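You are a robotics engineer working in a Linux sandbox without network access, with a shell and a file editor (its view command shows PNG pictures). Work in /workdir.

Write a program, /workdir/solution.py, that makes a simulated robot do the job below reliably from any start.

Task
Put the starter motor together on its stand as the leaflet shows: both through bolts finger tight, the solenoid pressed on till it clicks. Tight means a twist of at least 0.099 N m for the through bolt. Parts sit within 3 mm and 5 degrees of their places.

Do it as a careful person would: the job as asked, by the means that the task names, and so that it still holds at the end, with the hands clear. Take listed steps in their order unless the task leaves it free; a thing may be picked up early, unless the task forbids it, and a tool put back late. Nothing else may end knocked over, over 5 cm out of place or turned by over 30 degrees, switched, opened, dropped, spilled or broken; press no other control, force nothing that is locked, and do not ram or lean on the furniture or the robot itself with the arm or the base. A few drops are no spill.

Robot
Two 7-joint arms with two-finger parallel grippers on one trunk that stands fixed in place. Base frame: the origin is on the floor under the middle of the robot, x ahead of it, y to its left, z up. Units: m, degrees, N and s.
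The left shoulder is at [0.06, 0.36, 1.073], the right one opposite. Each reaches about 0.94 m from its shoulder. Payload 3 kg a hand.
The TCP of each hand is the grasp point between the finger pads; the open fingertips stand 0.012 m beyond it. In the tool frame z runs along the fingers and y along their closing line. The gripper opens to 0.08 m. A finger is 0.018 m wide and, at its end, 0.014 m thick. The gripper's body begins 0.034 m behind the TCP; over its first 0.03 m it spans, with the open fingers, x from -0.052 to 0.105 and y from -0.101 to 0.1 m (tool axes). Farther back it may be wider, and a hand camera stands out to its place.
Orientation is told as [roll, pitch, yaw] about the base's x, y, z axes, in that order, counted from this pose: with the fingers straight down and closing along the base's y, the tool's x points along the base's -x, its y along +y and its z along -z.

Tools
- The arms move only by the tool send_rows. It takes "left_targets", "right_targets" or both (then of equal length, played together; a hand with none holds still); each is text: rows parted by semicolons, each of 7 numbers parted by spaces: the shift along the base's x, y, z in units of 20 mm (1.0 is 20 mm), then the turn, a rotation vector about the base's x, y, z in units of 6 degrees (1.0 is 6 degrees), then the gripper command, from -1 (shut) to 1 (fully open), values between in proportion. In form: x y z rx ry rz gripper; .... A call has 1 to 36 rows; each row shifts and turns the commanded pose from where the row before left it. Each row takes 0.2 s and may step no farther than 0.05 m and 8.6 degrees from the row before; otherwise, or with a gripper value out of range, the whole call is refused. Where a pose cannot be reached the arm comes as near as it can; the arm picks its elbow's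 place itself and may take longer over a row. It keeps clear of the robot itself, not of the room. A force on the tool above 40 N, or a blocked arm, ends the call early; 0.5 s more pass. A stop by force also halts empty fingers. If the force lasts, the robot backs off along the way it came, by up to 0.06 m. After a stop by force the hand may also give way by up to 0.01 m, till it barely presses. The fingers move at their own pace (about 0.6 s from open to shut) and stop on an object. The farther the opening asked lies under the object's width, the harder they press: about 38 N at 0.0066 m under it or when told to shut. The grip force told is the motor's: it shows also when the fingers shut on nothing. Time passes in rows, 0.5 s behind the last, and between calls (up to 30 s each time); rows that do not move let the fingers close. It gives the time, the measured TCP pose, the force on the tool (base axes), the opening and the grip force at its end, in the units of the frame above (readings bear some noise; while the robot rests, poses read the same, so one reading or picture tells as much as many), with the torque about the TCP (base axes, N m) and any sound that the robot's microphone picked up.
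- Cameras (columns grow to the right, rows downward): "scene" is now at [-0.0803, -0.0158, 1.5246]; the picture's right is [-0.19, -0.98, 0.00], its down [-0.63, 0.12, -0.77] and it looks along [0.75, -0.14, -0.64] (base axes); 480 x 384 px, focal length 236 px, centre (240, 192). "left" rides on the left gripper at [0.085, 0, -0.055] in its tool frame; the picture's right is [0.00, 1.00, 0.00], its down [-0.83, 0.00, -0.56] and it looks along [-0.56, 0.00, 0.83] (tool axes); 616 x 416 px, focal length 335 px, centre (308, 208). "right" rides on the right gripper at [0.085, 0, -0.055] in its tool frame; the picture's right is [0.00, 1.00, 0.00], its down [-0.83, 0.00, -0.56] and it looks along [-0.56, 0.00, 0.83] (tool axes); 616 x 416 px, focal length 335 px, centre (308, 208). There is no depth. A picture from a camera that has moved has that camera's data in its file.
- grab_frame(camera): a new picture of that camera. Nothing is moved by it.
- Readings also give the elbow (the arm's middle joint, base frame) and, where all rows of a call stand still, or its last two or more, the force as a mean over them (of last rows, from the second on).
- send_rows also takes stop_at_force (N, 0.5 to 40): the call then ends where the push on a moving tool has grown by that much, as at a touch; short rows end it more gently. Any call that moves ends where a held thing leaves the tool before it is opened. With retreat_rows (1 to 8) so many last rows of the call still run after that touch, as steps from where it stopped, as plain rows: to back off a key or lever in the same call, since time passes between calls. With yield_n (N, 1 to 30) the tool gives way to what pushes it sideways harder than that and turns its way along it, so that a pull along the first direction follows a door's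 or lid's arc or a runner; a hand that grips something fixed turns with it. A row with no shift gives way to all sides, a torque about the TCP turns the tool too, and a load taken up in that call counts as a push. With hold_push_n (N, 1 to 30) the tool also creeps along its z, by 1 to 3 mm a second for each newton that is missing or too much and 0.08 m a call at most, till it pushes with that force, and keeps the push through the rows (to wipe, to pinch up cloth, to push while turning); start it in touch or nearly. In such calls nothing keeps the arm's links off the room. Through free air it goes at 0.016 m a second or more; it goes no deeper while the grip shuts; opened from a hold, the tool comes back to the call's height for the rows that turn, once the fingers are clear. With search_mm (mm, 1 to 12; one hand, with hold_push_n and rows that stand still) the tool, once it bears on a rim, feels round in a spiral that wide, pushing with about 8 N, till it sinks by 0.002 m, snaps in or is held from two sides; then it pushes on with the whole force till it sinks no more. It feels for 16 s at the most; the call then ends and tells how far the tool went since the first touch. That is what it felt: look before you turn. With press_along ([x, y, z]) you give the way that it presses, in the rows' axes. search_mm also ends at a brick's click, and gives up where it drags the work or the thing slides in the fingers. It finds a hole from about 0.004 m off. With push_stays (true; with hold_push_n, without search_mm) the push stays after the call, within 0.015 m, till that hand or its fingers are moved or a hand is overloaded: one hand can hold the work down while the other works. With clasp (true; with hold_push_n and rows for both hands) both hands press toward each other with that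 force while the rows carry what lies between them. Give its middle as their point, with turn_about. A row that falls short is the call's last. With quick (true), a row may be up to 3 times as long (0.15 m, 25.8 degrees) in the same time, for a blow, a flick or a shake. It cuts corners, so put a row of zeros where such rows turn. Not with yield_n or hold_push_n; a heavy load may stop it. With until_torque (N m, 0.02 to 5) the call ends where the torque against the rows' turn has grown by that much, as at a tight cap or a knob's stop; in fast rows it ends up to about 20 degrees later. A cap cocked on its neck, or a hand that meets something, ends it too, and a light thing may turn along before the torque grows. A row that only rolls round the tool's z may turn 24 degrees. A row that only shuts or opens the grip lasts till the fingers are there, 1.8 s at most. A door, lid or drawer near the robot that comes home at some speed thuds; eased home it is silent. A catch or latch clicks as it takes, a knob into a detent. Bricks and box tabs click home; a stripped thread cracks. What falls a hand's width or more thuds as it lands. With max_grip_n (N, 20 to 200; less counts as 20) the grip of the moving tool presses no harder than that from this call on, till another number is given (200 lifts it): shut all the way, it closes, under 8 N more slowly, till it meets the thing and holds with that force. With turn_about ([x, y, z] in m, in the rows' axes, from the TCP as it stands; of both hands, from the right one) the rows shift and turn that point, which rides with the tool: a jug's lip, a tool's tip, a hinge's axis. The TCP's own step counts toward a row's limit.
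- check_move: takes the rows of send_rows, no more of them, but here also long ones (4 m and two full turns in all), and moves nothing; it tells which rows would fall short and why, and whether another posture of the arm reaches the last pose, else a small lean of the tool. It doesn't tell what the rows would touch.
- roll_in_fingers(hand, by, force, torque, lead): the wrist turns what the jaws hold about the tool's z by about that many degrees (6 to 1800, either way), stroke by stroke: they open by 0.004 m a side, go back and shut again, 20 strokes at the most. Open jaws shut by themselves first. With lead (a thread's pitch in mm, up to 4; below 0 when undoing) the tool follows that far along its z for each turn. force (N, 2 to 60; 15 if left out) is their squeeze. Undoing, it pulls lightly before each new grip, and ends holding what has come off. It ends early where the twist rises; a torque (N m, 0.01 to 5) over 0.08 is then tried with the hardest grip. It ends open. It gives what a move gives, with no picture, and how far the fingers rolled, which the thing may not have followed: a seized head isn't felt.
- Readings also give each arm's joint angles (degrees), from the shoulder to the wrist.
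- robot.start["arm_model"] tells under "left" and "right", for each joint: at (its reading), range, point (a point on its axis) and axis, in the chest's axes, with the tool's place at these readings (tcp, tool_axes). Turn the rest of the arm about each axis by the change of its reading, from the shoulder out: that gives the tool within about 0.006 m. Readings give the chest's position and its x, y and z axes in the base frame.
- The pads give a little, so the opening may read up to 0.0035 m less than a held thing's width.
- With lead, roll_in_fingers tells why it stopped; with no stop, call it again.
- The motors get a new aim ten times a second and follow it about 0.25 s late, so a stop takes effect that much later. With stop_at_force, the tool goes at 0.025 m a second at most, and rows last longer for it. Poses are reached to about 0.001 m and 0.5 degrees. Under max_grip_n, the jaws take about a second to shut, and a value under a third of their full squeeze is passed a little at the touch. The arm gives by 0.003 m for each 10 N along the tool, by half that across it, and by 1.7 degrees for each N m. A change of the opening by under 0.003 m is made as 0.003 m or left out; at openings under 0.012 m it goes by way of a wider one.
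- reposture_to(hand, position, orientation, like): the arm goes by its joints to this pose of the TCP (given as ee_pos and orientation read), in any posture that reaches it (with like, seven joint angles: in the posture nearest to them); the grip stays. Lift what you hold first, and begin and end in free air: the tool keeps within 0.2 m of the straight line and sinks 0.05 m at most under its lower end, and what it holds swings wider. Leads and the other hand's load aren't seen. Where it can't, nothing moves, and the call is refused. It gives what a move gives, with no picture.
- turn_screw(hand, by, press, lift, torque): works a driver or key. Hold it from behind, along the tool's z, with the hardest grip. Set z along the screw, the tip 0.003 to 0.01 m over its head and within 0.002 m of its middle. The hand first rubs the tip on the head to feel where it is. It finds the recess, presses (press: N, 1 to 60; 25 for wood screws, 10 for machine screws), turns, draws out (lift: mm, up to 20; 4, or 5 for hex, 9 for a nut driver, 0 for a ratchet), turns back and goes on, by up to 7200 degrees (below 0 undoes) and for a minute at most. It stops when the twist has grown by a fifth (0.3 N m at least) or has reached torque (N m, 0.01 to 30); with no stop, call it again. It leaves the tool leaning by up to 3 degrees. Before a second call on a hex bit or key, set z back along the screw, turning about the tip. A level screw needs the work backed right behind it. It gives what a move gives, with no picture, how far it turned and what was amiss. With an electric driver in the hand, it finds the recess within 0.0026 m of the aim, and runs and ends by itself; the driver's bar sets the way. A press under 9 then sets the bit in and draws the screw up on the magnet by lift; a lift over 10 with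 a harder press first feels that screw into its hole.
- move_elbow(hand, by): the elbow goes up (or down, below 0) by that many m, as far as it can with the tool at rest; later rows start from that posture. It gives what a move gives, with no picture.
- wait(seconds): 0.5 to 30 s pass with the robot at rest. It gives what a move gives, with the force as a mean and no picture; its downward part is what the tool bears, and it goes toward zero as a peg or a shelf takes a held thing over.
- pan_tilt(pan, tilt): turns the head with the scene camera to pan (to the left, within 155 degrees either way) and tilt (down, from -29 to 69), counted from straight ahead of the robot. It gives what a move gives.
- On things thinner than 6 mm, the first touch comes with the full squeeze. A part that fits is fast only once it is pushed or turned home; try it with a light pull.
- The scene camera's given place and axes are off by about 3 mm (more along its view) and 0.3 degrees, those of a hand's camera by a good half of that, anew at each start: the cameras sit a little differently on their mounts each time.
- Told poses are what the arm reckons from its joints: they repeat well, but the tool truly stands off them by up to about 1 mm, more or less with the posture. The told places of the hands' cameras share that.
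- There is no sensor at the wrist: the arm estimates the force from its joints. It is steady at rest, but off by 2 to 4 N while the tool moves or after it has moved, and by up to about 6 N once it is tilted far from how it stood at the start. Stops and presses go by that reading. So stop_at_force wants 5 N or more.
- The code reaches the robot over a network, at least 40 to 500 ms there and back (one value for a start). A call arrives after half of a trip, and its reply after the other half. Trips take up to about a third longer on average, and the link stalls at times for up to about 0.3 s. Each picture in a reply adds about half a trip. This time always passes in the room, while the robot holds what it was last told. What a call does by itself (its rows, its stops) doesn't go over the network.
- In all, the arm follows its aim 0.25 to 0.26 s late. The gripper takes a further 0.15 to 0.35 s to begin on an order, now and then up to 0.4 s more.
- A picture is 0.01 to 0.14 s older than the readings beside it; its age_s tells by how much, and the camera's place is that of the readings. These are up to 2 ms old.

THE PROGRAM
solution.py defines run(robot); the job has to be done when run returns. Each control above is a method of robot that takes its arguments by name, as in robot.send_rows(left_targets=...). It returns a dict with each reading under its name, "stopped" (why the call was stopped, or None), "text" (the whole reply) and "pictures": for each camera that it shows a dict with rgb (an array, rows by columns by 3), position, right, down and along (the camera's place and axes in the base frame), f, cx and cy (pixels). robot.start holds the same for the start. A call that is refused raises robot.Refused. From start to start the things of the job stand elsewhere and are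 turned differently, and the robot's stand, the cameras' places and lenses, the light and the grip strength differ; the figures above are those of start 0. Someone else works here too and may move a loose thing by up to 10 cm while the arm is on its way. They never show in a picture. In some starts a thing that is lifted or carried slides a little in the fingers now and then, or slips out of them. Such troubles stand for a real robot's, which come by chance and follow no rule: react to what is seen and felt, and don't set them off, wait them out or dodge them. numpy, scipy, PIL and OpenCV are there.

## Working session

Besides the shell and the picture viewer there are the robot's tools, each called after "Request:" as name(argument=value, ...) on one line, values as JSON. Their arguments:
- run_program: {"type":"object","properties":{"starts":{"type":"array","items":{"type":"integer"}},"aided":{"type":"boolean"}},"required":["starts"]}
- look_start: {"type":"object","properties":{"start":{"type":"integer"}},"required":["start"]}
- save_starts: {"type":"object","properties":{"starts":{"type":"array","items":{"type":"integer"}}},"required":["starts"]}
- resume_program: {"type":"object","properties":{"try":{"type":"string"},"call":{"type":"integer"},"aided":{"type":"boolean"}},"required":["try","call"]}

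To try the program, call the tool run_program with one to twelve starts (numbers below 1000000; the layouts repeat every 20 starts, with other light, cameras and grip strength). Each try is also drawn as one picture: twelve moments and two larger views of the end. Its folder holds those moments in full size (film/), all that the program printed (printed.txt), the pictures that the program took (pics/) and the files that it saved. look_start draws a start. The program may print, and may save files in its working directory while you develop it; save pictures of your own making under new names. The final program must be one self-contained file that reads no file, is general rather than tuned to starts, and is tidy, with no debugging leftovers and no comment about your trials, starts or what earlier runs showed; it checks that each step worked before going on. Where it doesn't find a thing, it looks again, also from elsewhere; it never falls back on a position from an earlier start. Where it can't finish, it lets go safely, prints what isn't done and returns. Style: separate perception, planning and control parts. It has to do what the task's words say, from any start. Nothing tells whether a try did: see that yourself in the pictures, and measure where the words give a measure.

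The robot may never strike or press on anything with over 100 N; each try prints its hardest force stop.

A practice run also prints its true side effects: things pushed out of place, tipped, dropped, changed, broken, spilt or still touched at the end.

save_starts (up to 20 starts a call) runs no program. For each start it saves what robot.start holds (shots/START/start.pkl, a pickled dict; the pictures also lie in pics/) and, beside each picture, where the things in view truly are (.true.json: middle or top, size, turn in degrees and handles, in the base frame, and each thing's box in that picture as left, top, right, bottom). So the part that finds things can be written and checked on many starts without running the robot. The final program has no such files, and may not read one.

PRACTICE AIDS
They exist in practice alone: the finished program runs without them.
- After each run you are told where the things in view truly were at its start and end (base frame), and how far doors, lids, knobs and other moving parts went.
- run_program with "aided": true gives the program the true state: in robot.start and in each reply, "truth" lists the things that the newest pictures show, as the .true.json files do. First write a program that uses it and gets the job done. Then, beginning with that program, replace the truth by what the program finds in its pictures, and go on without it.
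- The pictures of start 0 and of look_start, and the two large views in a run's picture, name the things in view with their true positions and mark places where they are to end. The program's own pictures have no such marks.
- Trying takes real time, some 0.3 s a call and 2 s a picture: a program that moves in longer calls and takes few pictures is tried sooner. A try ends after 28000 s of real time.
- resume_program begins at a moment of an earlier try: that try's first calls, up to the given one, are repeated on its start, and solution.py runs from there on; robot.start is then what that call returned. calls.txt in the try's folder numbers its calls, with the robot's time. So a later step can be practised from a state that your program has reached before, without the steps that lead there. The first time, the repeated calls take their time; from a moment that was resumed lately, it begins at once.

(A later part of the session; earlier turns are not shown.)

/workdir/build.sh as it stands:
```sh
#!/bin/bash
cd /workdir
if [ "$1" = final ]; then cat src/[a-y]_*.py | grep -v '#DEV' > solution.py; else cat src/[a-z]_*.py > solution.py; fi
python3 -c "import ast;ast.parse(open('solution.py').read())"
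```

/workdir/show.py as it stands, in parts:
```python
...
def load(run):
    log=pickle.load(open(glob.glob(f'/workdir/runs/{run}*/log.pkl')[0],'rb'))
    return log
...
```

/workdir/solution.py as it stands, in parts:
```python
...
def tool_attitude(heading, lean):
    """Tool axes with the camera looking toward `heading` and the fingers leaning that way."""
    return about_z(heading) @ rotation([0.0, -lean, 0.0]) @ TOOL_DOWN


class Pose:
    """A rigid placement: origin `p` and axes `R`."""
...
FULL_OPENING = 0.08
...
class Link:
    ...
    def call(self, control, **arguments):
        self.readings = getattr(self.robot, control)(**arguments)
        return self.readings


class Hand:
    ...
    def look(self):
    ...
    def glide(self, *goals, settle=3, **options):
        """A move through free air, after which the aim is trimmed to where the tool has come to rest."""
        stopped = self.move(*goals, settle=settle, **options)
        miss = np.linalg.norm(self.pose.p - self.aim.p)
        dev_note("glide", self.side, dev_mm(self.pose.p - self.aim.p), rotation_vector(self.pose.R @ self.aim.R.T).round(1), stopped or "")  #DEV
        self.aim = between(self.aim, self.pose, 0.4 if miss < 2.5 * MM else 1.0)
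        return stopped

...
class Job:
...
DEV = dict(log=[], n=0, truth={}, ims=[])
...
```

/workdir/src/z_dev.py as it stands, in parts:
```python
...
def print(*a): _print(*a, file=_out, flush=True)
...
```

```bash
cd /workdir; cat src/d_planning.py src/e_control.py
```

```text
# =============================================================================
# Planning
# =============================================================================

ARM_REACH = 0.712
WRIST_BACK, WRIST_OFFSET = 0.207, 0.088
JAW_MARGIN = 0.014
HOVER = 0.05

# Palm, camera, its bracket and wrist as boxes in the tool frame.
BODY_BOXES = MM * np.array([[[-52, -103, -64], [24, 103, -34]], [[-52, -103, -105], [31, 103, -60]],
                            [[72, -17, -80], [105, 17, -47]], [[24, -17, -85], [72, 17, -55]],
                            [[-50, -50, -210], [50, 50, -105]]])

# The stand's two plates and the housing's lugs in the housing's frame: middle, half sizes and top.
STAND_PLATES = MM * np.array([[0, 0, 69, 96, -76], [0, -16, 57, 80, -40], [0, 27, 60, 11, -28]])
TABLE_UNDER_HOUSING = 0.087


def box_surface(low, high, spacing):
    axes = [np.linspace(a, b, max(2, int(np.ceil((b - a) / spacing)) + 1)) for a, b in zip(low, high)]
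    points = np.stack(np.meshgrid(*axes), -1).reshape(-1, 3)
    return points[(np.isclose(points, low) | np.isclose(points, high)).sum(1) >= 1]


BODY_POINTS = np.concatenate([box_surface(*box, 0.018) for box in BODY_BOXES])
FINGER_POINTS = np.concatenate([box_surface(low + MM, high - MM, 0.009) for low, high in FINGER_BOXES])


def hand_points(opening):
    finger = FINGER_POINTS + [0.0, opening / 2, 0.0]
    return np.concatenate([BODY_POINTS, finger, finger * [1, -1, 1]])


def stretch(shoulder, tool):
    """The distance from shoulder to wrist that a tool pose needs."""
    arm = tool.local(shoulder) + [0.0, 0.0, WRIST_BACK]
    return float(np.hypot(np.hypot(arm[0], arm[1]) - WRIST_OFFSET, arm[2]))


class Obstacles:
    """Everything on the bench as upright columns with a rounded box for a footprint."""

    def __init__(self):
        self.columns = []

    def add(self, centre, top, radius=0.0, half=(0.0, 0.0), yaw=0.0):
        self.columns.append((centre[0], centre[1], *half, np.radians(yaw), radius, top))

    def add_part(self, shape, pose):
        corners = shape.faces[:, :4]
        slant = np.sin(np.radians(pose.tilt))
        if slant > 0.2:
            for z in np.arange(0.0, shape.height + 0.005, 0.01):
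                centre = pose.apply([0.0, 0.0, z])
                self.add(centre, centre[2] + shape.radius, shape.radius)
            return
        for x, y, radius, z in corners:
            same = (corners[:, 0] == x) & (corners[:, 1] == y)
            if (same & (corners[:, 2] >= radius) & (corners[:, 3] >= z)).sum() == 1:
                centre = pose.apply([x, y, z])
                self.add(centre, centre[2] + radius * slant, radius)

    def gaps(self, points):
        """For each point and column: the distance beside the column and the height over it."""
        x, y, half_x, half_y, yaw, radius, top = np.array(self.columns).T
        dx, dy = points[:, :1] - x, points[:, 1:2] - y
        beside = np.hypot(np.maximum(np.abs(dx * np.cos(yaw) + dy * np.sin(yaw)) - half_x, 0),
                          np.maximum(np.abs(dy * np.cos(yaw) - dx * np.sin(yaw)) - half_y, 0)) - radius
        return beside, points[:, 2:] - top

    def clearances(self, points):
        """How near the points come to each column, up to 3 cm."""
        beside, over = self.gaps(points[points[:, 2] < max(c[-1] for c in self.columns) + 0.03])
        return np.maximum(beside, over).min(0, initial=0.03)

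    def lift_needed(self, points, margin):
        beside, over = self.gaps(points)
        return float(np.where(beside < margin, margin - over, 0.0).max(initial=0.0))


def grip_pose(part, place, heading, lean):
    """The tool pose that grips the part when it stands at `place`."""
    tips_under_tcp = 0.012 * np.cos(np.radians(lean)) + 0.009 * abs(np.sin(np.radians(lean)))
    return Pose(place.apply([0.0, 0.0, part.tips + tips_under_tcp]), tipping(place.R[:, 2]) @ tool_attitude(heading, lean))


def seat_pose(part, housing):
    """Where the part belongs, going by where its base is now."""
    base = part.base.pose
    frame = upright(base.p, base.yaw if np.any(part.seat[:2]) else housing.pose.yaw)
    return upright(base.apply(about_z(frame.yaw - base.yaw) @ part.seat), housing.pose.yaw)


@dataclass
class Transfer:
    """Which hand takes a part, and how it stands at the two ends of the way."""
    hand: "Hand"
    lean: float
    pick_heading: float
    place_heading: float
    cost: float


def stance_cost(hand, tool, rise, points, obstacles):
    """How unfavourable a tool pose is, with the way down to it from `rise` above."""
    reach = max(stretch(hand.shoulder, tool.raised(height)) for height in (0.0, rise))
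    swing = abs(wrap(tool_heading(tool) - bearing(tool.p - hand.shoulder)))
    if reach > ARM_REACH or swing > 125:
        return np.inf
    room = obstacles.clearances(tool.apply(points))
    if room.min() < 0.0:
        return np.inf
    crowding = 4000 * np.maximum(0.008 - room, 0.0) + 150 * (0.03 - room)
    return 0.004 * swing ** 2 + 1000 * max(reach - 0.695, 0.0) + crowding.sum()


def tool_heading(tool):
    return bearing([tool.R[1, 1], -tool.R[0, 1]])


def plan_transfers(part, seat, hands, obstacles, table):
    """All ways to bring the part to its seat, the best first."""
    headings = np.arange(-180.0, 180.0, 7.5)
    points = hand_points(min(part.width + JAW_MARGIN, FULL_OPENING))
    release = seat.raised(part.short)
    plans = []
    for hand in hands:
        for lean in (0.0, 6.0, 12.0, 17.0, 22.0, 26.0, 30.0, 34.0, 38.0):
            picks = np.array([stance_cost(hand, grip_pose(part, part.pose, heading, lean), HOVER, points, obstacles)
                              for heading in headings])
            if not np.isfinite(picks.min()):
                continue
            turn = wrap(seat.yaw - part.pose.yaw, part.shape.period) if part.keyed else 0.0
            rise = part.entry - part.short + 0.02
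            places = np.array([stance_cost(hand, grip_pose(part, release, heading + turn, lean), rise, points, obstacles)
                               for heading in headings])
            costs = picks[:, None] + places + lean
            if part.keyed:
                costs[np.abs(wrap(headings[:, None] - headings, part.shape.period)) > 1.0] = np.inf
            pick, place = np.unravel_index(costs.argmin(), costs.shape)
            if np.isfinite(costs[pick, place]):
                plans.append(Transfer(hand, lean, headings[pick], headings[place] + turn, costs[pick, place]))
    return sorted(plans, key=lambda plan: plan.cost)


def between(start, goal, share):
    turn = rotation(share * rotation_vector(goal.R @ start.R.T))
    return Pose(start.p + share * (goal.p - start.p), turn @ start.R)


def plan_route(start, goal, shoulder, points, obstacles, margin=0.015):
    """Waypoints up, across and down that keep the given points of the hand clear of everything."""
    radial = bearing((start.p + goal.p) / 2 - shoulder)
    first, last = (wrap(tool_heading(pose) - radial) for pose in (start, goal))
    aligned = Pose(goal.p, about_z(first - last) @ goal.R)
    count = int(max(np.linalg.norm(goal.p - start.p) / 0.035, abs(last - first) / 8.0)) + 1
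    way = []
    for share in np.linspace(0.0, 1.0, 3 * count + 1):
        pose = between(start, aligned, share)
        way.append(Pose(pose.p, about_z(share * (last - first)) @ pose.R))
    heights = np.array([pose.p[2] + obstacles.lift_needed(pose.apply(points), margin) for pose in way])
    lifted = np.where(heights > [pose.p[2] for pose in way], heights, 0.0)
    heights = np.array([max(heights[i], lifted[max(i - 3, 0):i + 4].max()) for i in range(0, len(way), 3)])
    heights = np.minimum(np.maximum.accumulate(heights), np.maximum.accumulate(heights[::-1])[::-1])
    return [pose.raised(height - pose.p[2]) for pose, height in zip(way[::3], heights)] + [goal]


# =============================================================================
# Control
# =============================================================================

FULL_OPENING = 0.08
MAX_ROWS = 36


class Link:
    """The robot and its newest readings."""

    def __init__(self, robot):
        self.robot = robot
        self.readings = robot.start

    def call(self, control, **arguments):
        self.readings = getattr(self.robot, control)(**arguments)
        return self.readings


class Hand:
    """One arm with its gripper and its camera."""

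    def __init__(self, link, side):
        self.link, self.side = link, side
        model = link.readings["arm_model"][side]
        self.shoulder = np.add(model["point"][0], link.readings["chest position"])
        self.aim = self.pose
        self.jaws = self.opening
        self.mounts = []
        self.camera_offsets = []
        self.told_tool(link.readings["pictures"][side])

    def reading(self, name):
        return self.link.readings[f"{self.side}_{name}"]

    @property
    def pose(self):
        turn = Rotation.from_euler("xyz", self.reading("orientation"), degrees=True).as_matrix()
        return Pose(self.reading("ee_pos"), turn @ TOOL_DOWN)

    @property
    def opening(self):
        return self.reading("grip_width")

    @property
    def force(self):
        return np.array(self.reading("wrist_force"))

    def told_tool(self, picture):
        """The tool's pose at the time of a picture; the arm may have crept since its last reading."""
        axes = Rotation.from_matrix(np.array([picture[k] for k in ("right", "down", "along")]).T).as_matrix()
        tool = Pose(picture["position"], axes) @ CAMERA.inverse()
        self.camera_offsets.append(tool.p - self.pose.p)
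        return tool.shifted(-np.median(self.camera_offsets[-15:], axis=0))

    def picture(self):
        return self.link.robot.grab_frame(camera=self.side)["pictures"][self.side]

    def look(self):
        picture = self.picture()
        tool = self.told_tool(picture)
        if self.opening > FULL_OPENING - 0.0005 and sum(misfit < 0.3 for *_, misfit in self.mounts) < 5:
            shift, roll, misfit = calibrate_mount(picture, self.opening)
            self.mounts.append((*shift, roll, misfit))
        mounts = np.array(self.mounts or [np.zeros(5)])
        mount = np.median(mounts[mounts[:, 4] <= max(0.3, mounts[:, 4].min())], axis=0)
        view = View(picture, tool @ mounted_camera(mount[:3], mount[3]), tool, self.opening)
        dev_view(self, view, picture)  #DEV
        return view

    def rows_to(self, start, goal, step, turn_step):
        shift, turn = goal.p - start.p, rotation_vector(goal.R @ start.R.T)
        count = int(np.ceil(max(np.linalg.norm(shift) / step, np.linalg.norm(turn) / turn_step, 1)))
        return [np.concatenate([shift / 0.02, turn / 6.0]) / count] * count

    def text(self, rows):
        grip = np.clip(2 * self.jaws / FULL_OPENING - 1, -1, 1)
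        return "; ".join(" ".join(f"{value:.4f}" for value in (*row, grip)) for row in rows)

    def send(self, rows, **options):
        """Plays the rows; returns why they were stopped, or None."""
        for first in range(0, len(rows), MAX_ROWS):
            batch = rows[first:first + MAX_ROWS]
            start = self.aim
            stopped = self.link.call("send_rows", **{f"{self.side}_targets": self.text(batch)}, **options)["stopped"]
            for row in batch:
                self.aim = Pose(self.aim.p + 0.02 * row[:3], rotation(6.0 * row[3:]) @ self.aim.R)
            if stopped and "on the row's line" in stopped:
                line = unit(self.aim.p - start.p)
                self.aim = Pose(start.p + line * ((self.pose.p - start.p) @ line), self.aim.R)
            elif stopped:
                self.aim = self.pose
            if stopped:
                return stopped
        return None

    def move(self, *goals, step=0.04, turn_step=8.0, settle=0, **options):
        """Moves the tool through the poses on straight lines; returns why it was stopped, or None."""
        rows = []
        for start, goal in zip((self.aim,) + goals, goals):
            rows += self.rows_to(start, goal, step, turn_step)
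        return self.send(rows + [np.zeros(6)] * settle, **options)

    def glide(self, *goals, settle=3, **options):
        """A move through free air, after which the aim is trimmed to where the tool has come to rest."""
        stopped = self.move(*goals, settle=settle, **options)
        miss = np.linalg.norm(self.pose.p - self.aim.p)
        dev_note("glide", self.side, dev_mm(self.pose.p - self.aim.p), rotation_vector(self.pose.R @ self.aim.R.T).round(1), stopped or "")  #DEV
        self.aim = between(self.aim, self.pose, 0.4 if miss < 2.5 * MM else 1.0)
        return stopped

    def feel(self, goal, force):
        """Moves slowly toward the goal; returns whether something was touched on the way."""
        return self.move(goal, step=0.004, stop_at_force=force) is not None

    def set_jaws(self, opening):
        self.jaws = min(opening, FULL_OPENING)
        return self.send([np.zeros(6)])
```

```bash
cd /workdir; cat src/f_job.py src/z_dev.py; cat resume.py show.py data.py t4.py
```

```text
# =============================================================================
# The job
# =============================================================================

class Job:
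    def __init__(self, robot):
        self.link = Link(robot)
        self.hands = [Hand(self.link, side) for side in ("left", "right")]
        self.housing, self.parts = leaflet()
        self.racks = []

    @property
    def table(self):
        return self.housing.pose.p[2] - TABLE_UNDER_HOUSING

    def known(self, without=None):
        return [part for part in (self.housing, *self.parts, *self.racks) if part.pose is not None and part is not without]

    def obstacles(self, without=None):
        obstacles = Obstacles()
        obstacles.add((0.0, 0.0), self.table, half=(2.0, 2.0))
        for x, y, half_x, half_y, top in STAND_PLATES:
            centre = self.housing.pose.apply([x, y, top])
            obstacles.add(centre, centre[2], half=(half_x, half_y), yaw=self.housing.pose.yaw)
        for part in self.known(without):
            obstacles.add_part(part.shape, part.pose)
        return obstacles

    def blockers(self, part, view):
        """The placed shapes that may hide some of the part from the view."""
        eye = view.camera.p
        sight = part.pose.apply(part.shape.middle) - eye
        found = []
        for other in self.known(part):
            offset = other.pose.apply(other.shape.middle) - eye
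            nearest = np.clip(offset @ sight / (sight @ sight), 0.0, 1.0) * sight
            if np.linalg.norm(offset - nearest) < sum(np.hypot(p.shape.radius, p.shape.height / 2) for p in (part, other)):
                found.append((other.shape, other.pose))
        return found

    def travel(self, hand, goal, part=None, held=None):
        points = hand_points(hand.opening)
        if part:
            points = np.concatenate([points, held.apply(part.shape.circles().reshape(-1, 3))])
        return hand.glide(*plan_route(hand.aim, goal, hand.shoulder, points, self.obstacles(part)))

    def park(self, hand):
        side = np.sign(hand.shoulder[1])
        rest = Pose([0.5, 0.42 * side, 1.05], TOOL_DOWN)
        if np.linalg.norm(hand.aim.p - rest.p) > 0.02:
            self.travel(hand, rest)

    def choose(self, part):
        seat = seat_pose(part, self.housing)
        plan = plan_transfers(part, seat, self.hands, self.obstacles(part), self.table)[0]
        dev_note("plan", plan.hand.side, plan.lean, plan.pick_heading, round(plan.place_heading), round(plan.cost))  #DEV
        return plan

    def pick(self, part, plan):
        hand = plan.hand
        hand.jaws = FULL_OPENING
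        self.travel(hand, grip_pose(part, part.pose, plan.pick_heading, plan.lean).raised(HOVER))
        view = hand.look()
        tilt = 3.0 if part.shape is BOLT else 1.0 if part.rack else 0.0
        fit = measure_standing(part, part.pose, [view], 8 * MM, self.blockers(part, view),
                               (3.0, 3.0, 0.4, tilt, tilt, 5.0), any_yaw=True)
        dev_fit("hover", part, fit, view, part.pose)  #DEV
        part.pose = fit.pose
        grip = grip_pose(part, part.pose, plan.pick_heading, plan.lean)
        hand.set_jaws(part.width + JAW_MARGIN)
        hand.feel(grip.raised(0.03), 8.0)
        touched = hand.feel(grip, 8.0)
        hand.look()  #DEV
        hand.set_jaws(0.0)
        dev_note("grip", touched, dev_mm(hand.pose.p - grip.p), hand.opening, hand.reading("gripper_force"), hand.force)  #DEV
        if part.shape is BOLT:
            part.pose = Pose(part.pose.p, part.pose.R @ about_z(wrap(plan.pick_heading - part.pose.yaw, BOLT.period)))
        held = hand.pose.inverse() @ part.pose
        hand.feel(hand.aim.shifted(part.pose.R[:, 2] * (part.rack + 0.006)), 15.0)
        return held

    def place(self, part, plan, held):
        hand = plan.hand
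        seat = seat_pose(part, self.housing)
        above = seat.raised(max(part.entry + 0.02, part.short + 0.045))
        if self.travel(hand, grip_pose(part, above, plan.place_heading, plan.lean), part, held):
            raise RuntimeError("slipped")
        view = hand.look()
        fit = measure_held(part, held, view)
        dev_fit("held", part, fit, view, view.tool @ held)  #DEV
        part.pose, held = fit.pose, view.tool.inverse() @ fit.pose
        base = part.base
        fit = measure_standing(base, base.pose, [view], 4 * MM, self.blockers(base, view), (2.0, 2.0, 0.7, 0.2, 0.2, 2.0))
        dev_fit("base", base, fit, view, base.pose)  #DEV
        base.pose = fit.pose
        seat = seat_pose(part, self.housing)
        turn = wrap(seat.yaw - part.pose.yaw, part.shape.period) if part.keyed else 0.0
        seat = upright(seat.p, part.pose.yaw + turn)
        goal = seat.raised(part.short) @ held.inverse()
        hand.glide(goal.raised(part.entry - part.short + 0.004), step=0.015)
        if part.shape is BOLT: hand.look()  #DEV
        touched = hand.feel(goal.raised(-0.006 * (part.short == 0)), 8.0)
        dev_note("down", touched, dev_mm(hand.pose.p - goal.p), hand.force, hand.opening)  #DEV
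        view = hand.look()  #DEV
        dev_truth(self, part)  #DEV
        if part.shape is SOLENOID:
            dev_snap(self)  #DEV
            for f in (15, 30):
                r = self.link.call("send_rows", **{f"{hand.side}_targets": hand.text([np.zeros(6)] * 12)}, hold_push_n=f, press_along=[0, 0, -1])
                dev_note("press", f, r["stopped"], dev_mm(hand.pose.p - goal.p), hand.force, hand.opening)  #DEV
                hand.look()  #DEV
                dev_truth(self, part)  #DEV
            hand.aim = hand.pose
        hand.set_jaws(hand.opening + 0.01)
        part.pose = seat
        hand.glide(hand.aim.raised(HOVER), step=0.02)
        view = hand.look()
        fit = measure_standing(part, seat, [view], 1 * MM, self.blockers(part, view), (1.0, 1.0, 2.0, 1.0, 1.0, 3.0))
        dev_fit("seated", part, fit, view, seat)  #DEV
        dev_truth(self, part)  #DEV
        part.pose, part.installed = fit.pose, True

    def install(self, part):
        dev_note("=====", part.name)  #DEV
        plan = self.choose(part)
        for hand in self.hands:
            if hand is not plan.hand:
                self.park(hand)
        held = self.pick(part, plan)
        self.place(part, plan, held)
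        if part.shape is BOLT:
            dev_snap(self)  #DEV
            self.tighten(part, plan.hand)

    def tighten(self, part, hand):
        heading = bearing(part.pose.p - hand.shoulder)
        grip = grip_pose(part, part.pose, heading, 0.0)
        hand.jaws = part.width + JAW_MARGIN
        hand.glide(grip.raised(0.03))
        touched = hand.feel(grip, 8.0)
        dev_note("regrip", touched, dev_mm(hand.pose.p - grip.p), hand.reading("joint angles"))  #DEV
        for _ in range(5):
            r = self.link.call("roll_in_fingers", hand=hand.side, by=1800, force=15, torque=0.15, lead=0.8)
            dev_note("rolled", r["stopped"], r["time_s"], dev_mm(hand.pose.p - grip.p), tool_heading(hand.pose), hand.opening, hand.force)  #DEV
            hand.look()  #DEV
            dev_truth(self, part)  #DEV
            if r["stopped"]:
                break
        hand.aim, hand.jaws = hand.pose, hand.opening
        hand.glide(hand.aim.raised(HOVER))


import pickle, time, traceback
DEV = dict(log=[], n=0, truth={}, ims=[])
_out = open('out.txt', 'w')
_print = print
def print(*a): _print(*a, file=_out, flush=True)
def dev_note(*a): print(*a)
def dev_mm(v): return (np.asarray(v) * 1e3).round(1)
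def dev_view(hand, view, picture):
    DEV['log'].append(dict(side=hand.side, pic={k: v for k, v in picture.items() if k in ('rgb', 'f', 'cx', 'cy')}, tool=(view.tool.p, view.tool.R),
                           cam=(view.camera.p, view.camera.R), opening=view.opening, fits=[], truth=list(DEV.get('last', []))))
    view.index = len(DEV['log']) - 1
def dev_fit(tag, part, fit, view, before):
    c = part.shape.middle
    print('  fit', view.index, tag, part.name, 'moved', dev_mm(fit.pose.apply(c) - before.apply(c)), rotation_vector(fit.pose.R @ before.R.T).round(1),
          'sup %.2f/%d' % (fit.support, fit.points), 'at', dev_mm(fit.pose.p), 'yaw %.1f' % fit.pose.yaw)
    DEV['log'][view.index]['fits'].append(dict(tag=tag, name=part.name, pose=(fit.pose.p, fit.pose.R), before=(before.p, before.R), support=fit.support))
def dev_truth(job, part):
    r = job.link.call('wait', seconds=0.5)
    for t in r.get('truth', []):
        if t['name'] == part.name and flat_distance(t['centre'], (.77, -.13)) < .07: print('  TRUTH', t['name'], t['centre'], t['foot_top_z'], 'yaw', t['yaw'], 'tilt', t['tilt'])
_call = Link.call
def _logged(self, control, **a):
    r = _call(self, control, **a)
    ex = [l for l in r['text'].split('\n') if l.split(':')[0] not in self.robot.start and 'joints allow' not in l and 'mean force' not in l and 'as much as was asked' not in l and 'stops so far' not in l]
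    if ex: print('   TEXT', ex)
    DEV['last'] = r.get('truth', [])
    return r
Link.call = _logged
def dev_survey(job):
    T = []
    def note(r):
        for t in r.get('truth', []):
            if not any(u['name'] == t['name'] and np.linalg.norm(np.subtract(u['centre'], t['centre'])) < .004 for u in T): T.append(t)
    note(job.link.robot.start)
    job.housing.pose = upright([.77, -.12, .827])
    for h, y in zip(job.hands, (0.12, -0.32)):
        h.jaws = FULL_OPENING
        h.glide(Pose([0.56, y, 1.02], TOOL_DOWN)); h.look(); note(job.link.call('wait', seconds=.5))
    for p in job.parts:
        c = [t for t in T if t['name'] == p.name]
        if not c: print('NO TRUTH', p.name); continue
        t = c[0]; T.remove(t)
        p.pose = upright([*t['centre'][:2], t['foot_top_z'][0]], t['yaw'] + 90)
        if p.shape is BOLT and t['centre'][0] > .83:
            s = np.sign(t['centre'][0] - .86); p.pose = Pose([.86, t['centre'][1], .745], rotation([0, 3 * s, 0]))
        if p.rack: job.racks.append(rack_under(p))
    DEV['T0'] = T
class Counted:
    def __init__(self, robot): self._r = robot; self.start = robot.start; self.Refused = robot.Refused
    def __getattr__(self, name):
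        def f(**a):
            DEV['n'] += 1
            return getattr(self._r, name)(**a)
        return f
def dev_snap(job):
    P = lambda p: None if p is None else (p.p, p.R)
    DEV.setdefault('snaps', {})[DEV['n']] = dict(parts=[(P(p.pose), p.installed) for p in (job.housing, *job.parts)], racks=[r.pose.p + UP * r.shape.height for r in job.racks],
        hands=[(P(h.aim), h.jaws, list(h.mounts), list(h.camera_offsets)) for h in job.hands], start={k: v for k, v in job.link.robot.start.items() if k != 'truth'} if 0 else None)
    print('SNAP at call', DEV['n'])
def dev_resume(robot):
    import base64
    S, call, model = pickle.loads(base64.b64decode(DEV_RESUME))
    robot.start = dict(robot.start, arm_model=model); robot.start['pictures'] = dict.fromkeys(('left', 'right'))
    told = Hand.told_tool; Hand.told_tool = lambda *a: None
    job = Job(robot); Hand.told_tool = told
    for p, (pose, inst) in zip((job.housing, *job.parts), S['parts']): p.pose, p.installed = pose and Pose(*pose), inst
    job.racks = [rack_under(Part('', None, rack=round(t[2] - .745, 3), pose=upright([t[0], t[1], .745]))) for t in S['racks']]
    for h, (aim, jaws, mounts, offs) in zip(job.hands, S['hands']): h.aim, h.jaws, h.mounts, h.camera_offsets = Pose(*aim), jaws, mounts, offs
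    DEV['n'] = call
    return job
DEV_RESUME = None
def run(robot):
    robot = Counted(robot)
    try:
        if DEV_RESUME: job = dev_resume(robot)
        else:
            job = Job(robot); dev_survey(job)
        for part in job.parts[:DEV_LAST]:
            if not part.installed:
                dev_snap(job); job.install(part)
        dev_snap(job)
    except Exception:
        print(traceback.format_exc())
    pickle.dump(DEV['log'], open('log.pkl', 'wb')); pickle.dump(DEV['snaps'], open('snaps.pkl', 'wb'))
    print('\n' * 1, 'END', '.' * 10)
DEV_LAST = 15
import sys,pickle,base64,glob
run,call=sys.argv[1],int(sys.argv[2])
S=pickle.load(open(glob.glob(f'runs/{run}*/snaps.pkl')[0],'rb'))[call]
m=pickle.load(open('shots/0/start.pkl','rb'))['arm_model']
open('solution.py','a').write('\nDEV_RESUME=%r\n'%base64.b64encode(pickle.dumps((S,call,m))))
exec(open('/workdir/dev.py').read())
SH={p.name:p.shape for p in [leaflet()[0]]+leaflet()[1]}
def load(run):
    log=pickle.load(open(glob.glob(f'/workdir/runs/{run}*/log.pkl')[0],'rb'))
    return log
def mkview(e): return View(e['pic'],Pose(*e['cam']),Pose(*e['tool']),e['opening'])
def draw(e,scale=1.3,fits=True):
    v=mkview(e); im=cv2.resize((255*(v.rgb/255)**0.8).astype('u1')[...,::-1].copy(),None,fx=scale,fy=scale,interpolation=cv2.INTER_CUBIC)
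    for f in e['fits'] if fits else ():
        P,_=visible_edges(SH[f['name']],Pose(*f['pose']),v,(),spacing=5)
        for u in (v.project(P)+.5)*scale-.5: cv2.circle(im,tuple((u*16).astype(int).tolist()),12,(0,255,0),-1,cv2.LINE_AA,4)
    return im[::-1,::-1].copy()
if __name__=='__main__':
    log=load(sys.argv[1]); ids=[int(a) for a in sys.argv[2].split(',')]; sc=float(sys.argv[3]) if len(sys.argv)>3 else 1.2
    w=int(sys.argv[4]) if len(sys.argv)>4 else 616
    ims=[draw(log[i],sc,'-n' not in sys.argv) for i in ids]; ims=[a[:,int((616-w)/2*sc):int((616-w)/2*sc)+int(w*sc)] for a in ims]
    mont(ims,'v/a.png',None,1,min(len(ids),max(1,int(1600/(w*sc)))),[str(i) for i in ids])
exec(open('/workdir/show.py').read().split("if __name__")[0])
import json
def tpose(t):
    if t['name']=='through bolt':
        return Pose([.86,t['centre'][1],.745],rotation([0,3*np.sign(t['centre'][0]-.86),0]))
    if 'housing' in t['name']: return upright([.77,-.12,.827])
    return upright([*t['centre'][:2],t['foot_top_z'][0]],t['yaw']+90)
def layout(k):
    out={}
    for kk in (k%20,k%20+20,k%20+40):
      for c in('scene','left','right'):
        for t in json.load(open(f'/workdir/shots/{kk}/pics/000_{c}.true.json'))['things']: out[(t['name'],round(t['centre'][0],2),round(t['centre'][1],2))]=t
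    return [t for t in out.values()]
def startviews(k):
    S=pickle.load(open(f'/workdir/shots/{k}/start.pkl','rb')); vs=[]
    for c in('left','right','scene'):
        p=S['pictures'][c]; cam=Pose(p['position'],Rotation.from_matrix(np.array([p[a] for a in('right','down','along')]).T).as_matrix())
        vs.append(View(p,cam,None if c=='scene' else cam@CAMERA.inverse(),.08))
    return vs
SH['starter nose housing']=HOUSING
exec(open('data.py').read())
import time
C=[]
def dev_cand(part,fit,score): C.append((fit,score))
def dev_note(*a): pass
for k in map(int,sys.argv[1:]):
    vs=startviews(k)[:2]; T=layout(k); housing,parts=leaflet(); housing.pose=upright([.77,-.12,.827])
    placed=[(HOUSING,housing.pose)]
    area=grid(([1,0,0],.23,.004),([0,1,0],.47,.004))+[.71,-.12,.74]
    t0=time.time(); out=[]
    for p in sorted(parts,key=lambda p:(bool(p.rack) and p.shape is not ARMATURE,-p.shape.radius)):
        C.clear(); t1=time.time(); f=find_standing(p,area,vs,placed)
        tr=[tpose(t) for t in T if t['name']==p.name]
        mid=p.shape.middle if p.shape is not BOLT else UP*.13
        err=lambda f:min([np.linalg.norm(f.pose.apply(mid)-P.apply(mid)) for P in tr] or [9])*1e3
        good=max([(f.support*s**.5,f.support,s) for f,s in C if err(f)<6] or [(0,0,0)]); bad=max([(f.support*s**.5,f.support,s) for f,s in C if err(f)>=6] or [(0,0,0)])
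        vis=max([sum(v.shows(P.apply([mid]))[0] for v in vs) for P in tr] or [0])
        out.append('%s%s v%d %.2f/%.2f/%.2f>%.2f %.0fs'%(p.name[:9],'' if f and err(f)<6 else ' MISS' if f is None else ' WRONG',vis,*good,bad[0],time.time()-t1))
        if f: placed.append((p.shape,f.pose))
    print(k,'%.0fs'%(time.time()-t0),' | '.join(out))
```

View /workdir/start0/pics/000_scene.png

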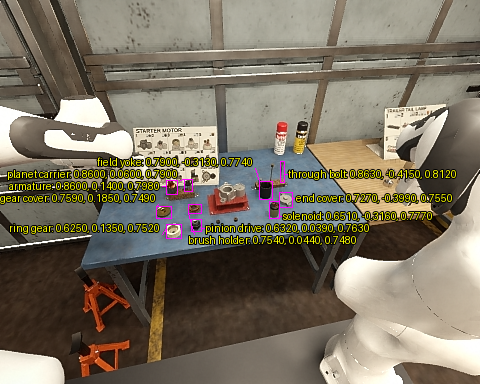

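```bash
cd /workdir; cat dev.py mont.py; ls runs; ls runs/013*; cat runs/013*/out.txt | cut -c1-200 | head -60; python3 -c "
import pickle
for k in range(20):
    S=pickle.load(open(f'shots/{k}/start.pkl','rb')); print(k,S['left_ee_pos'],S['right_ee_pos'],S['chest position'],S['head pan, tilt'])
"
```

```text
import glob,pickle,sys
for f in sorted(glob.glob('/workdir/src/[a-e]_*.py')): exec(compile(open(f).read(),f,'exec'))
from mont import mont
def dev_note(*a): print(*a)
def loadlog(f):
    log,T=pickle.load(open(f,'rb')); M={}
    for side in('left','right'):
        r=[calibrate_mount(e['pic'],e['opening']) for e in log if e['side']==side]
        a=np.array([[*x[0]*1e3,x[1],x[2]] for x in r]); g=a[:,4]<0.3
        M[side]=(np.median(a[g,:3],0)*MM,np.median(a[g,3])); 
        if '-v' in sys.argv: print(side,g.sum(),len(g),np.median(a[g],0).round(2),a[g].std(0).round(2))
    for e in log:
        tool=Pose(*e['tool']); e['view']=View(e['pic'],tool@mounted_camera(*M[e['side']]),tool,e['opening'])
    return log,T
def overlay(view,items,size=200,scale=3,centre=None,others=()):
    c=view.project(items[0][1].apply(items[0][0].middle)) if centre is None else centre
    M=np.array([[scale,0,-(c[0]-size/2)*scale],[0,scale,-(c[1]-size/2)*scale]])
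    im=cv2.warpAffine((255*(view.rgb/255)**0.7).astype('u1')[...,::-1].copy(),M,(int(size*scale),)*2,flags=cv2.INTER_CUBIC)
    for sh,po in items:
        P,_=visible_edges(sh,po,view,others,spacing=4)
        for u in view.project(P)@M[:,:2].T+M[:,2]: cv2.circle(im,tuple((u*16).astype(int).tolist()),14,(0,255,0),-1,cv2.LINE_AA,4)
    return im[::-1,::-1].copy()
import cv2,numpy as np,sys
def mont(files,out,crop=None,scale=2,cols=3,labels=None):
    ims=[]
    for i,f in enumerate(files):
        a=cv2.imread(f) if isinstance(f,str) else f
        if crop: 
            h,w=a.shape[:2]; a=a[h//2-crop[1]//2:h//2+crop[1]//2,w//2-crop[0]//2:w//2+crop[0]//2]
        a=cv2.resize(a,None,fx=scale,fy=scale,interpolation=cv2.INTER_CUBIC)
        t=labels[i] if labels else (f.split('/')[-1] if isinstance(f,str) else '')
        cv2.putText(a,t,(4,16),0,0.55,(0,255,255),1,cv2.LINE_AA)
        ims.append(a)
    while len(ims)%cols: ims.append(ims[0]*0)
    cv2.imwrite(out,np.vstack([np.hstack(ims[i:i+cols]) for i in range(0,len(ims),cols)]))
002_start1
003_start0
004_start0
005_start0
006_start0
009_start3
010_start1
010_start8
011_start1
012_start0
013_start1
014_start1
015_start1
calls.txt
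film
film.png
log.pkl
out.txt
pics
printed.txt
snaps.pkl
solution.py
glide left [-0.2  0.1 -0.1] [ 0.1 -0.1  0. ] 
glide right [ 0.1 -0.2 -0.3] [ 0.  -0.1  0. ] 
SNAP at call 6
===== pinion drive
plan right 0.0 30.0 45 47
glide left [-0.5 -0.2 -0.4] [ 0. -0. -0.] 
glide right [-0.4  0.6  0.1] [-0.1  0.   0.2] 
  fit 2 hover pinion drive moved [0.2 1.1 0.7] [ 0. -0. -0.] sup 0.80/388 at [601.2   2.1 740.7] yaw 5.0
glide right [-0.1 -0.5 -0.1] [-0.1  0.   0.2] 
grip False [ 0.   0.5 -0.3] 0.0254 42.0 [-3.3  1.1  1.3]
glide right [-0.1 -0.1  0.2] [-0. -0. -0.] 
  fit 3 held pinion drive moved [-0.2  0.   0.1] [-0.4 -0.3 -0.1] sup 0.83/408 at [ 769.9 -120.5  851.4] yaw 20.3
  fit 3 base nose housing moved [0.6 0.6 0.5] [ 0.1 -0.1  0. ] sup 0.84/1214 at [ 770.6 -119.4  827.5] yaw 0.0
glide right [ 0.1 -0.1  0. ] [ 0.3  0.2 -0. ] 
down False [0.1 0.1 0. ] [-1.8  2.1 -1.6] 0.0254
  TRUTH pinion drive [0.77, -0.119, 0.815] [0.792, 0.839] yaw -70.0 tilt 0
glide right [-0.1  0.3  0.1] [ 0.2 -0.2 -0. ] 
  fit 5 seated pinion drive moved [0.2 0.1 0.1] [ 0.3 -0.2  0. ] sup 0.72/238 at [ 770.8 -119.1  779.6] yaw 20.3
  TRUTH pinion drive [0.77, -0.119, 0.801] [0.778, 0.824] yaw -70.0 tilt 0
SNAP at call 23
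===== ring gear
plan right 0.0 37.5 15 29
glide right [-0.4 -0.4 -0.1] [-0.2  0.1 -0.1] 
  fit 6 hover ring gear moved [-0.2  0.5  1.1] [ 0. -0.  0.] sup 0.87/366 at [616.8 120.5 741.1] yaw -14.0
glide right [ 0.1 -0.2 -0.3] [-0.3  0.2 -0.1] 
grip False [ 0.2  0.3 -0.1] 0.059 41.4 [-2.4  1.9  1.5]
glide right [ 0.5 -0.7 -0.7] [ 0.1 -0.1  0.1] 
  fit 7 held ring gear moved [ 0.7  0.3 -0.2] [-0.  0.  0.] sup 0.77/360 at [ 771.3 -120.   870.9] yaw -36.2
  fit 7 base nose housing moved [ 0.4 -0.4  0.2] [-0.  -0.1  0. ] sup 0.83/1110 at [ 770.9 -119.9  827.7] yaw 0.0
glide right [-0.2 -0.2  0.2] [-0.1 -0.  -0. ] 
down True [ 0.3 -0.2 -0. ] [-0.5  1.8  1. ] 0.059
  TRUTH ring gear [0.771, -0.12, 0.838] [0.826, 0.851] yaw -127.0 tilt 0
glide right [ 0.1 -0.1 -0.4] [-0.1 -0.1 -0. ] 
  fit 9 seated ring gear moved [0.5 0.  0.2] [ 0.2 -0.3 -0. ] sup 0.78/348 at [ 771.5 -119.8  827. ] yaw -36.2
  TRUTH ring gear [0.771, -0.12, 0.838] [0.826, 0.851] yaw -127.0 tilt 0
SNAP at call 39
===== planet carrier
plan left 26.0 -37.5 -37 77
glide right [ 0.2 -0.5  0.1] [0.2 0.  0. ] 
glide left [-0.5 -0.3  0.6] [-0.   0.1  0.4] 
  fit 10 hover planet carrier moved [-1.  -0.4 -1.1] [ 0.   0.2 -0.4] sup 0.74/319 at [858.8  59.6 743.9] yaw -0.4
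glide left [-0.8  0.4  0.3] [-0.  -0.1 -0.1] 
grip False [-0.2 -0.  -0.1] 0.0406 42.1 [-1.1 -0.8 -0.6]
glide left [-0.7 -0.4 -0.2] [ 0.1  0.1 -0.2] 
  fit 11 held planet carrier moved [ 0.5 -0.3  0.3] [ 0.2 -0.1  0.6] sup 0.69/406 at [ 771.6 -120.   872. ] yaw 0.2
  fit 11 base ring gear moved [-1.5 -0.1 -1.2] [0.1 0.2 0.1] sup 0.80/252 at [ 769.9 -119.9  825.7] yaw -36.2
glide left [-0.2  0.3 -0.1] [-0.  -0.1  0.1] 
down False [0.1 0.1 0.8] [-0.7  1.4 -0.2] 0.0406
  TRUTH planet carrier [0.771, -0.119, 0.827] [0.781, 0.872] yaw -90.0 tilt 0
glide left [ 0.7 -0.2  0.6] [-0.  -0.1  0.1] 
  fit 13 seated planet carrier moved [0.3 0.1 0.4] [-0.1 -0.   0.4] sup 0.65/105 at [ 770.4 -119.6  757.9] yaw 0.5
  TRUTH planet carrier [0.771, -0.119, 0.804] [0.759, 0.85] yaw -90.0 tilt 0
SNAP at call 56
===== planet gear
plan right 22.0 -15.0 15 125
glide left [-0.7  0.7 -0.5] [-0. -0. -0.] 
glide right [-0.3  0.   0.4] [ 0.1 -0.1  0.1] 
  fit 14 hover planet gear moved [1.2 0.1 0.2] [ 0. -0. -0.] sup 0.68/118 at [ 685.2 -181.9  740.2] yaw 21.0
   TEXT ['stops so far: 1, the hardest at 65 N', 'stopped in row 3 (right hand): the force on the tool passed its limit at 65 N (the readings are from after the stop); the commanded pose is now the me
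glide right [0. 0. 0.] [0. 0. 0.] stopped in row 3 (right hand): the force on the tool passed its limit at 65 N (the readings are from after the stop); the commanded pose is now the measured one
0 [0.5467, 0.2439, 1.0559] [0.3479, -0.6659, 1.0399] [-0.0, 0.0001, 1.0729] [-10.7, 39.8]
1 [0.542, 0.1132, 1.0626] [0.492, -0.3089, 1.1109] [-0.0001, -0.0001, 1.0731] [-6.4, 41.8]
2 [0.6236, 0.157, 1.1188] [0.4581, -0.2578, 1.0684] [-0.0001, -0.0, 1.0731] [-5.7, 42.6]
3 [0.6313, 0.2116, 1.1196] [0.579, -0.334, 1.044] [-0.0001, -0.0, 1.0729] [-9.8, 46.9]
4 [0.6322, 0.1763, 1.0991] [0.627, -0.2914, 1.0715] [0.0003, 0.0001, 1.073] [-12.6, 43.0]
5 [0.5544, 0.1373, 1.1192] [0.5025, -0.2465, 1.0428] [0.0001, -0.0001, 1.073] [-8.1, 42.1]
6 [0.6443, 0.1523, 1.102] [0.5419, -0.297, 1.0641] [0.0001, -0.0, 1.073] [-5.6, 42.5]
7 [0.5465, 0.1332, 1.1146] [0.5835, -0.342, 1.0968] [-0.0, -0.0, 1.073] [-10.9, 42.6]
8 [0.5425, 0.2209, 1.1257] [0.5781, -0.3191, 1.1137] [-0.0001, 0.0, 1.073] [-11.1, 42.8]
9 [0.5175, 0.1242, 1.1264] [0.5564, -0.2531, 1.0866] [-0.0001, -0.0002, 1.073] [-12.3, 34.9]
10 [0.5699, 0.2167, 1.1065] [0.4334, -0.2978, 1.0363] [0.0, -0.0, 1.0729] [-8.1, 34.5]
11 [0.5182, 0.1963, 1.0517] [0.5198, -0.2817, 1.1035] [-0.0001, 0.0001, 1.0729] [-8.7, 42.2]
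12 [0.4867, 0.1667, 1.0692] [0.4637, -0.3086, 1.1186] [0.0, -0.0003, 1.0729] [-4.7, 43.3]
13 [0.5932, 0.2612, 1.0942] [0.5764, -0.2913, 1.074] [0.0001, -0.0002, 1.073] [-5.0, 43.0]
14 [0.5514, 0.1174, 1.036] [0.6291, -0.2639, 1.1031] [-0.0001, 0.0, 1.0731] [-7.6, 42.5]
15 [0.5863, 0.2065, 1.071] [0.5775, -0.3201, 1.1325] [-0.0, 0.0001, 1.0731] [-4.4, 44.4]
16 [0.6474, 0.2163, 1.0742] [0.5862, -0.2858, 1.0348] [0.0001, 0.0, 1.0729] [-9.1, 42.2]
17 [0.5822, 0.1515, 1.1222] [0.4736, -0.2947, 1.0381] [0.0, 0.0, 1.073] [-3.8, 42.4]
18 [0.5948, 0.2608, 1.1256] [0.5719, -0.2193, 1.1307] [0.0001, 0.0001, 1.0729] [-10.8, 42.8]
19 [0.6298, 0.211, 1.0958] [0.553, -0.2809, 1.0396] [0.0001, -0.0001, 1.0734] [-10.2, 45.2]
```

```bash
cd /workdir; ./build.sh; cat >> solution.py <<'EOF'

def run(robot):
    job = Job(robot); T=[]
    def note(r):
        for t in r.get('truth', []):
            if not any(u['name'] == t['name'] and np.linalg.norm(np.subtract(u['centre'], t['centre'])) < .004 for u in T): T.append(t)
    L,R=job.hands
    for h,poses in ((L,[(.58,.14,1.06,0,-5),(.62,.1,.98,0,-15),(.72,.1,.98,0,-15),(.55,.38,1.05,0,0)]),(R,[(.58,-.3,1.06,0,-5),(.62,-.34,.98,0,-15),(.72,-.34,.98,0,-15),(.72,-.12,.98,0,-15),(.62,-.12,.98,0,-15)])):
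        h.jaws=FULL_OPENING
        for x,y,z,hd,ln in poses:
            h.glide(Pose([x,y,z],tool_attitude(hd,ln)))
            if y<.3: h.look(); note(job.link.call('wait',seconds=.5))
    pickle.dump(DEV['log'], open('log.pkl', 'wb')); pickle.dump(T,open('T.pkl','wb'))
EOF
```

```text
(no output)
```

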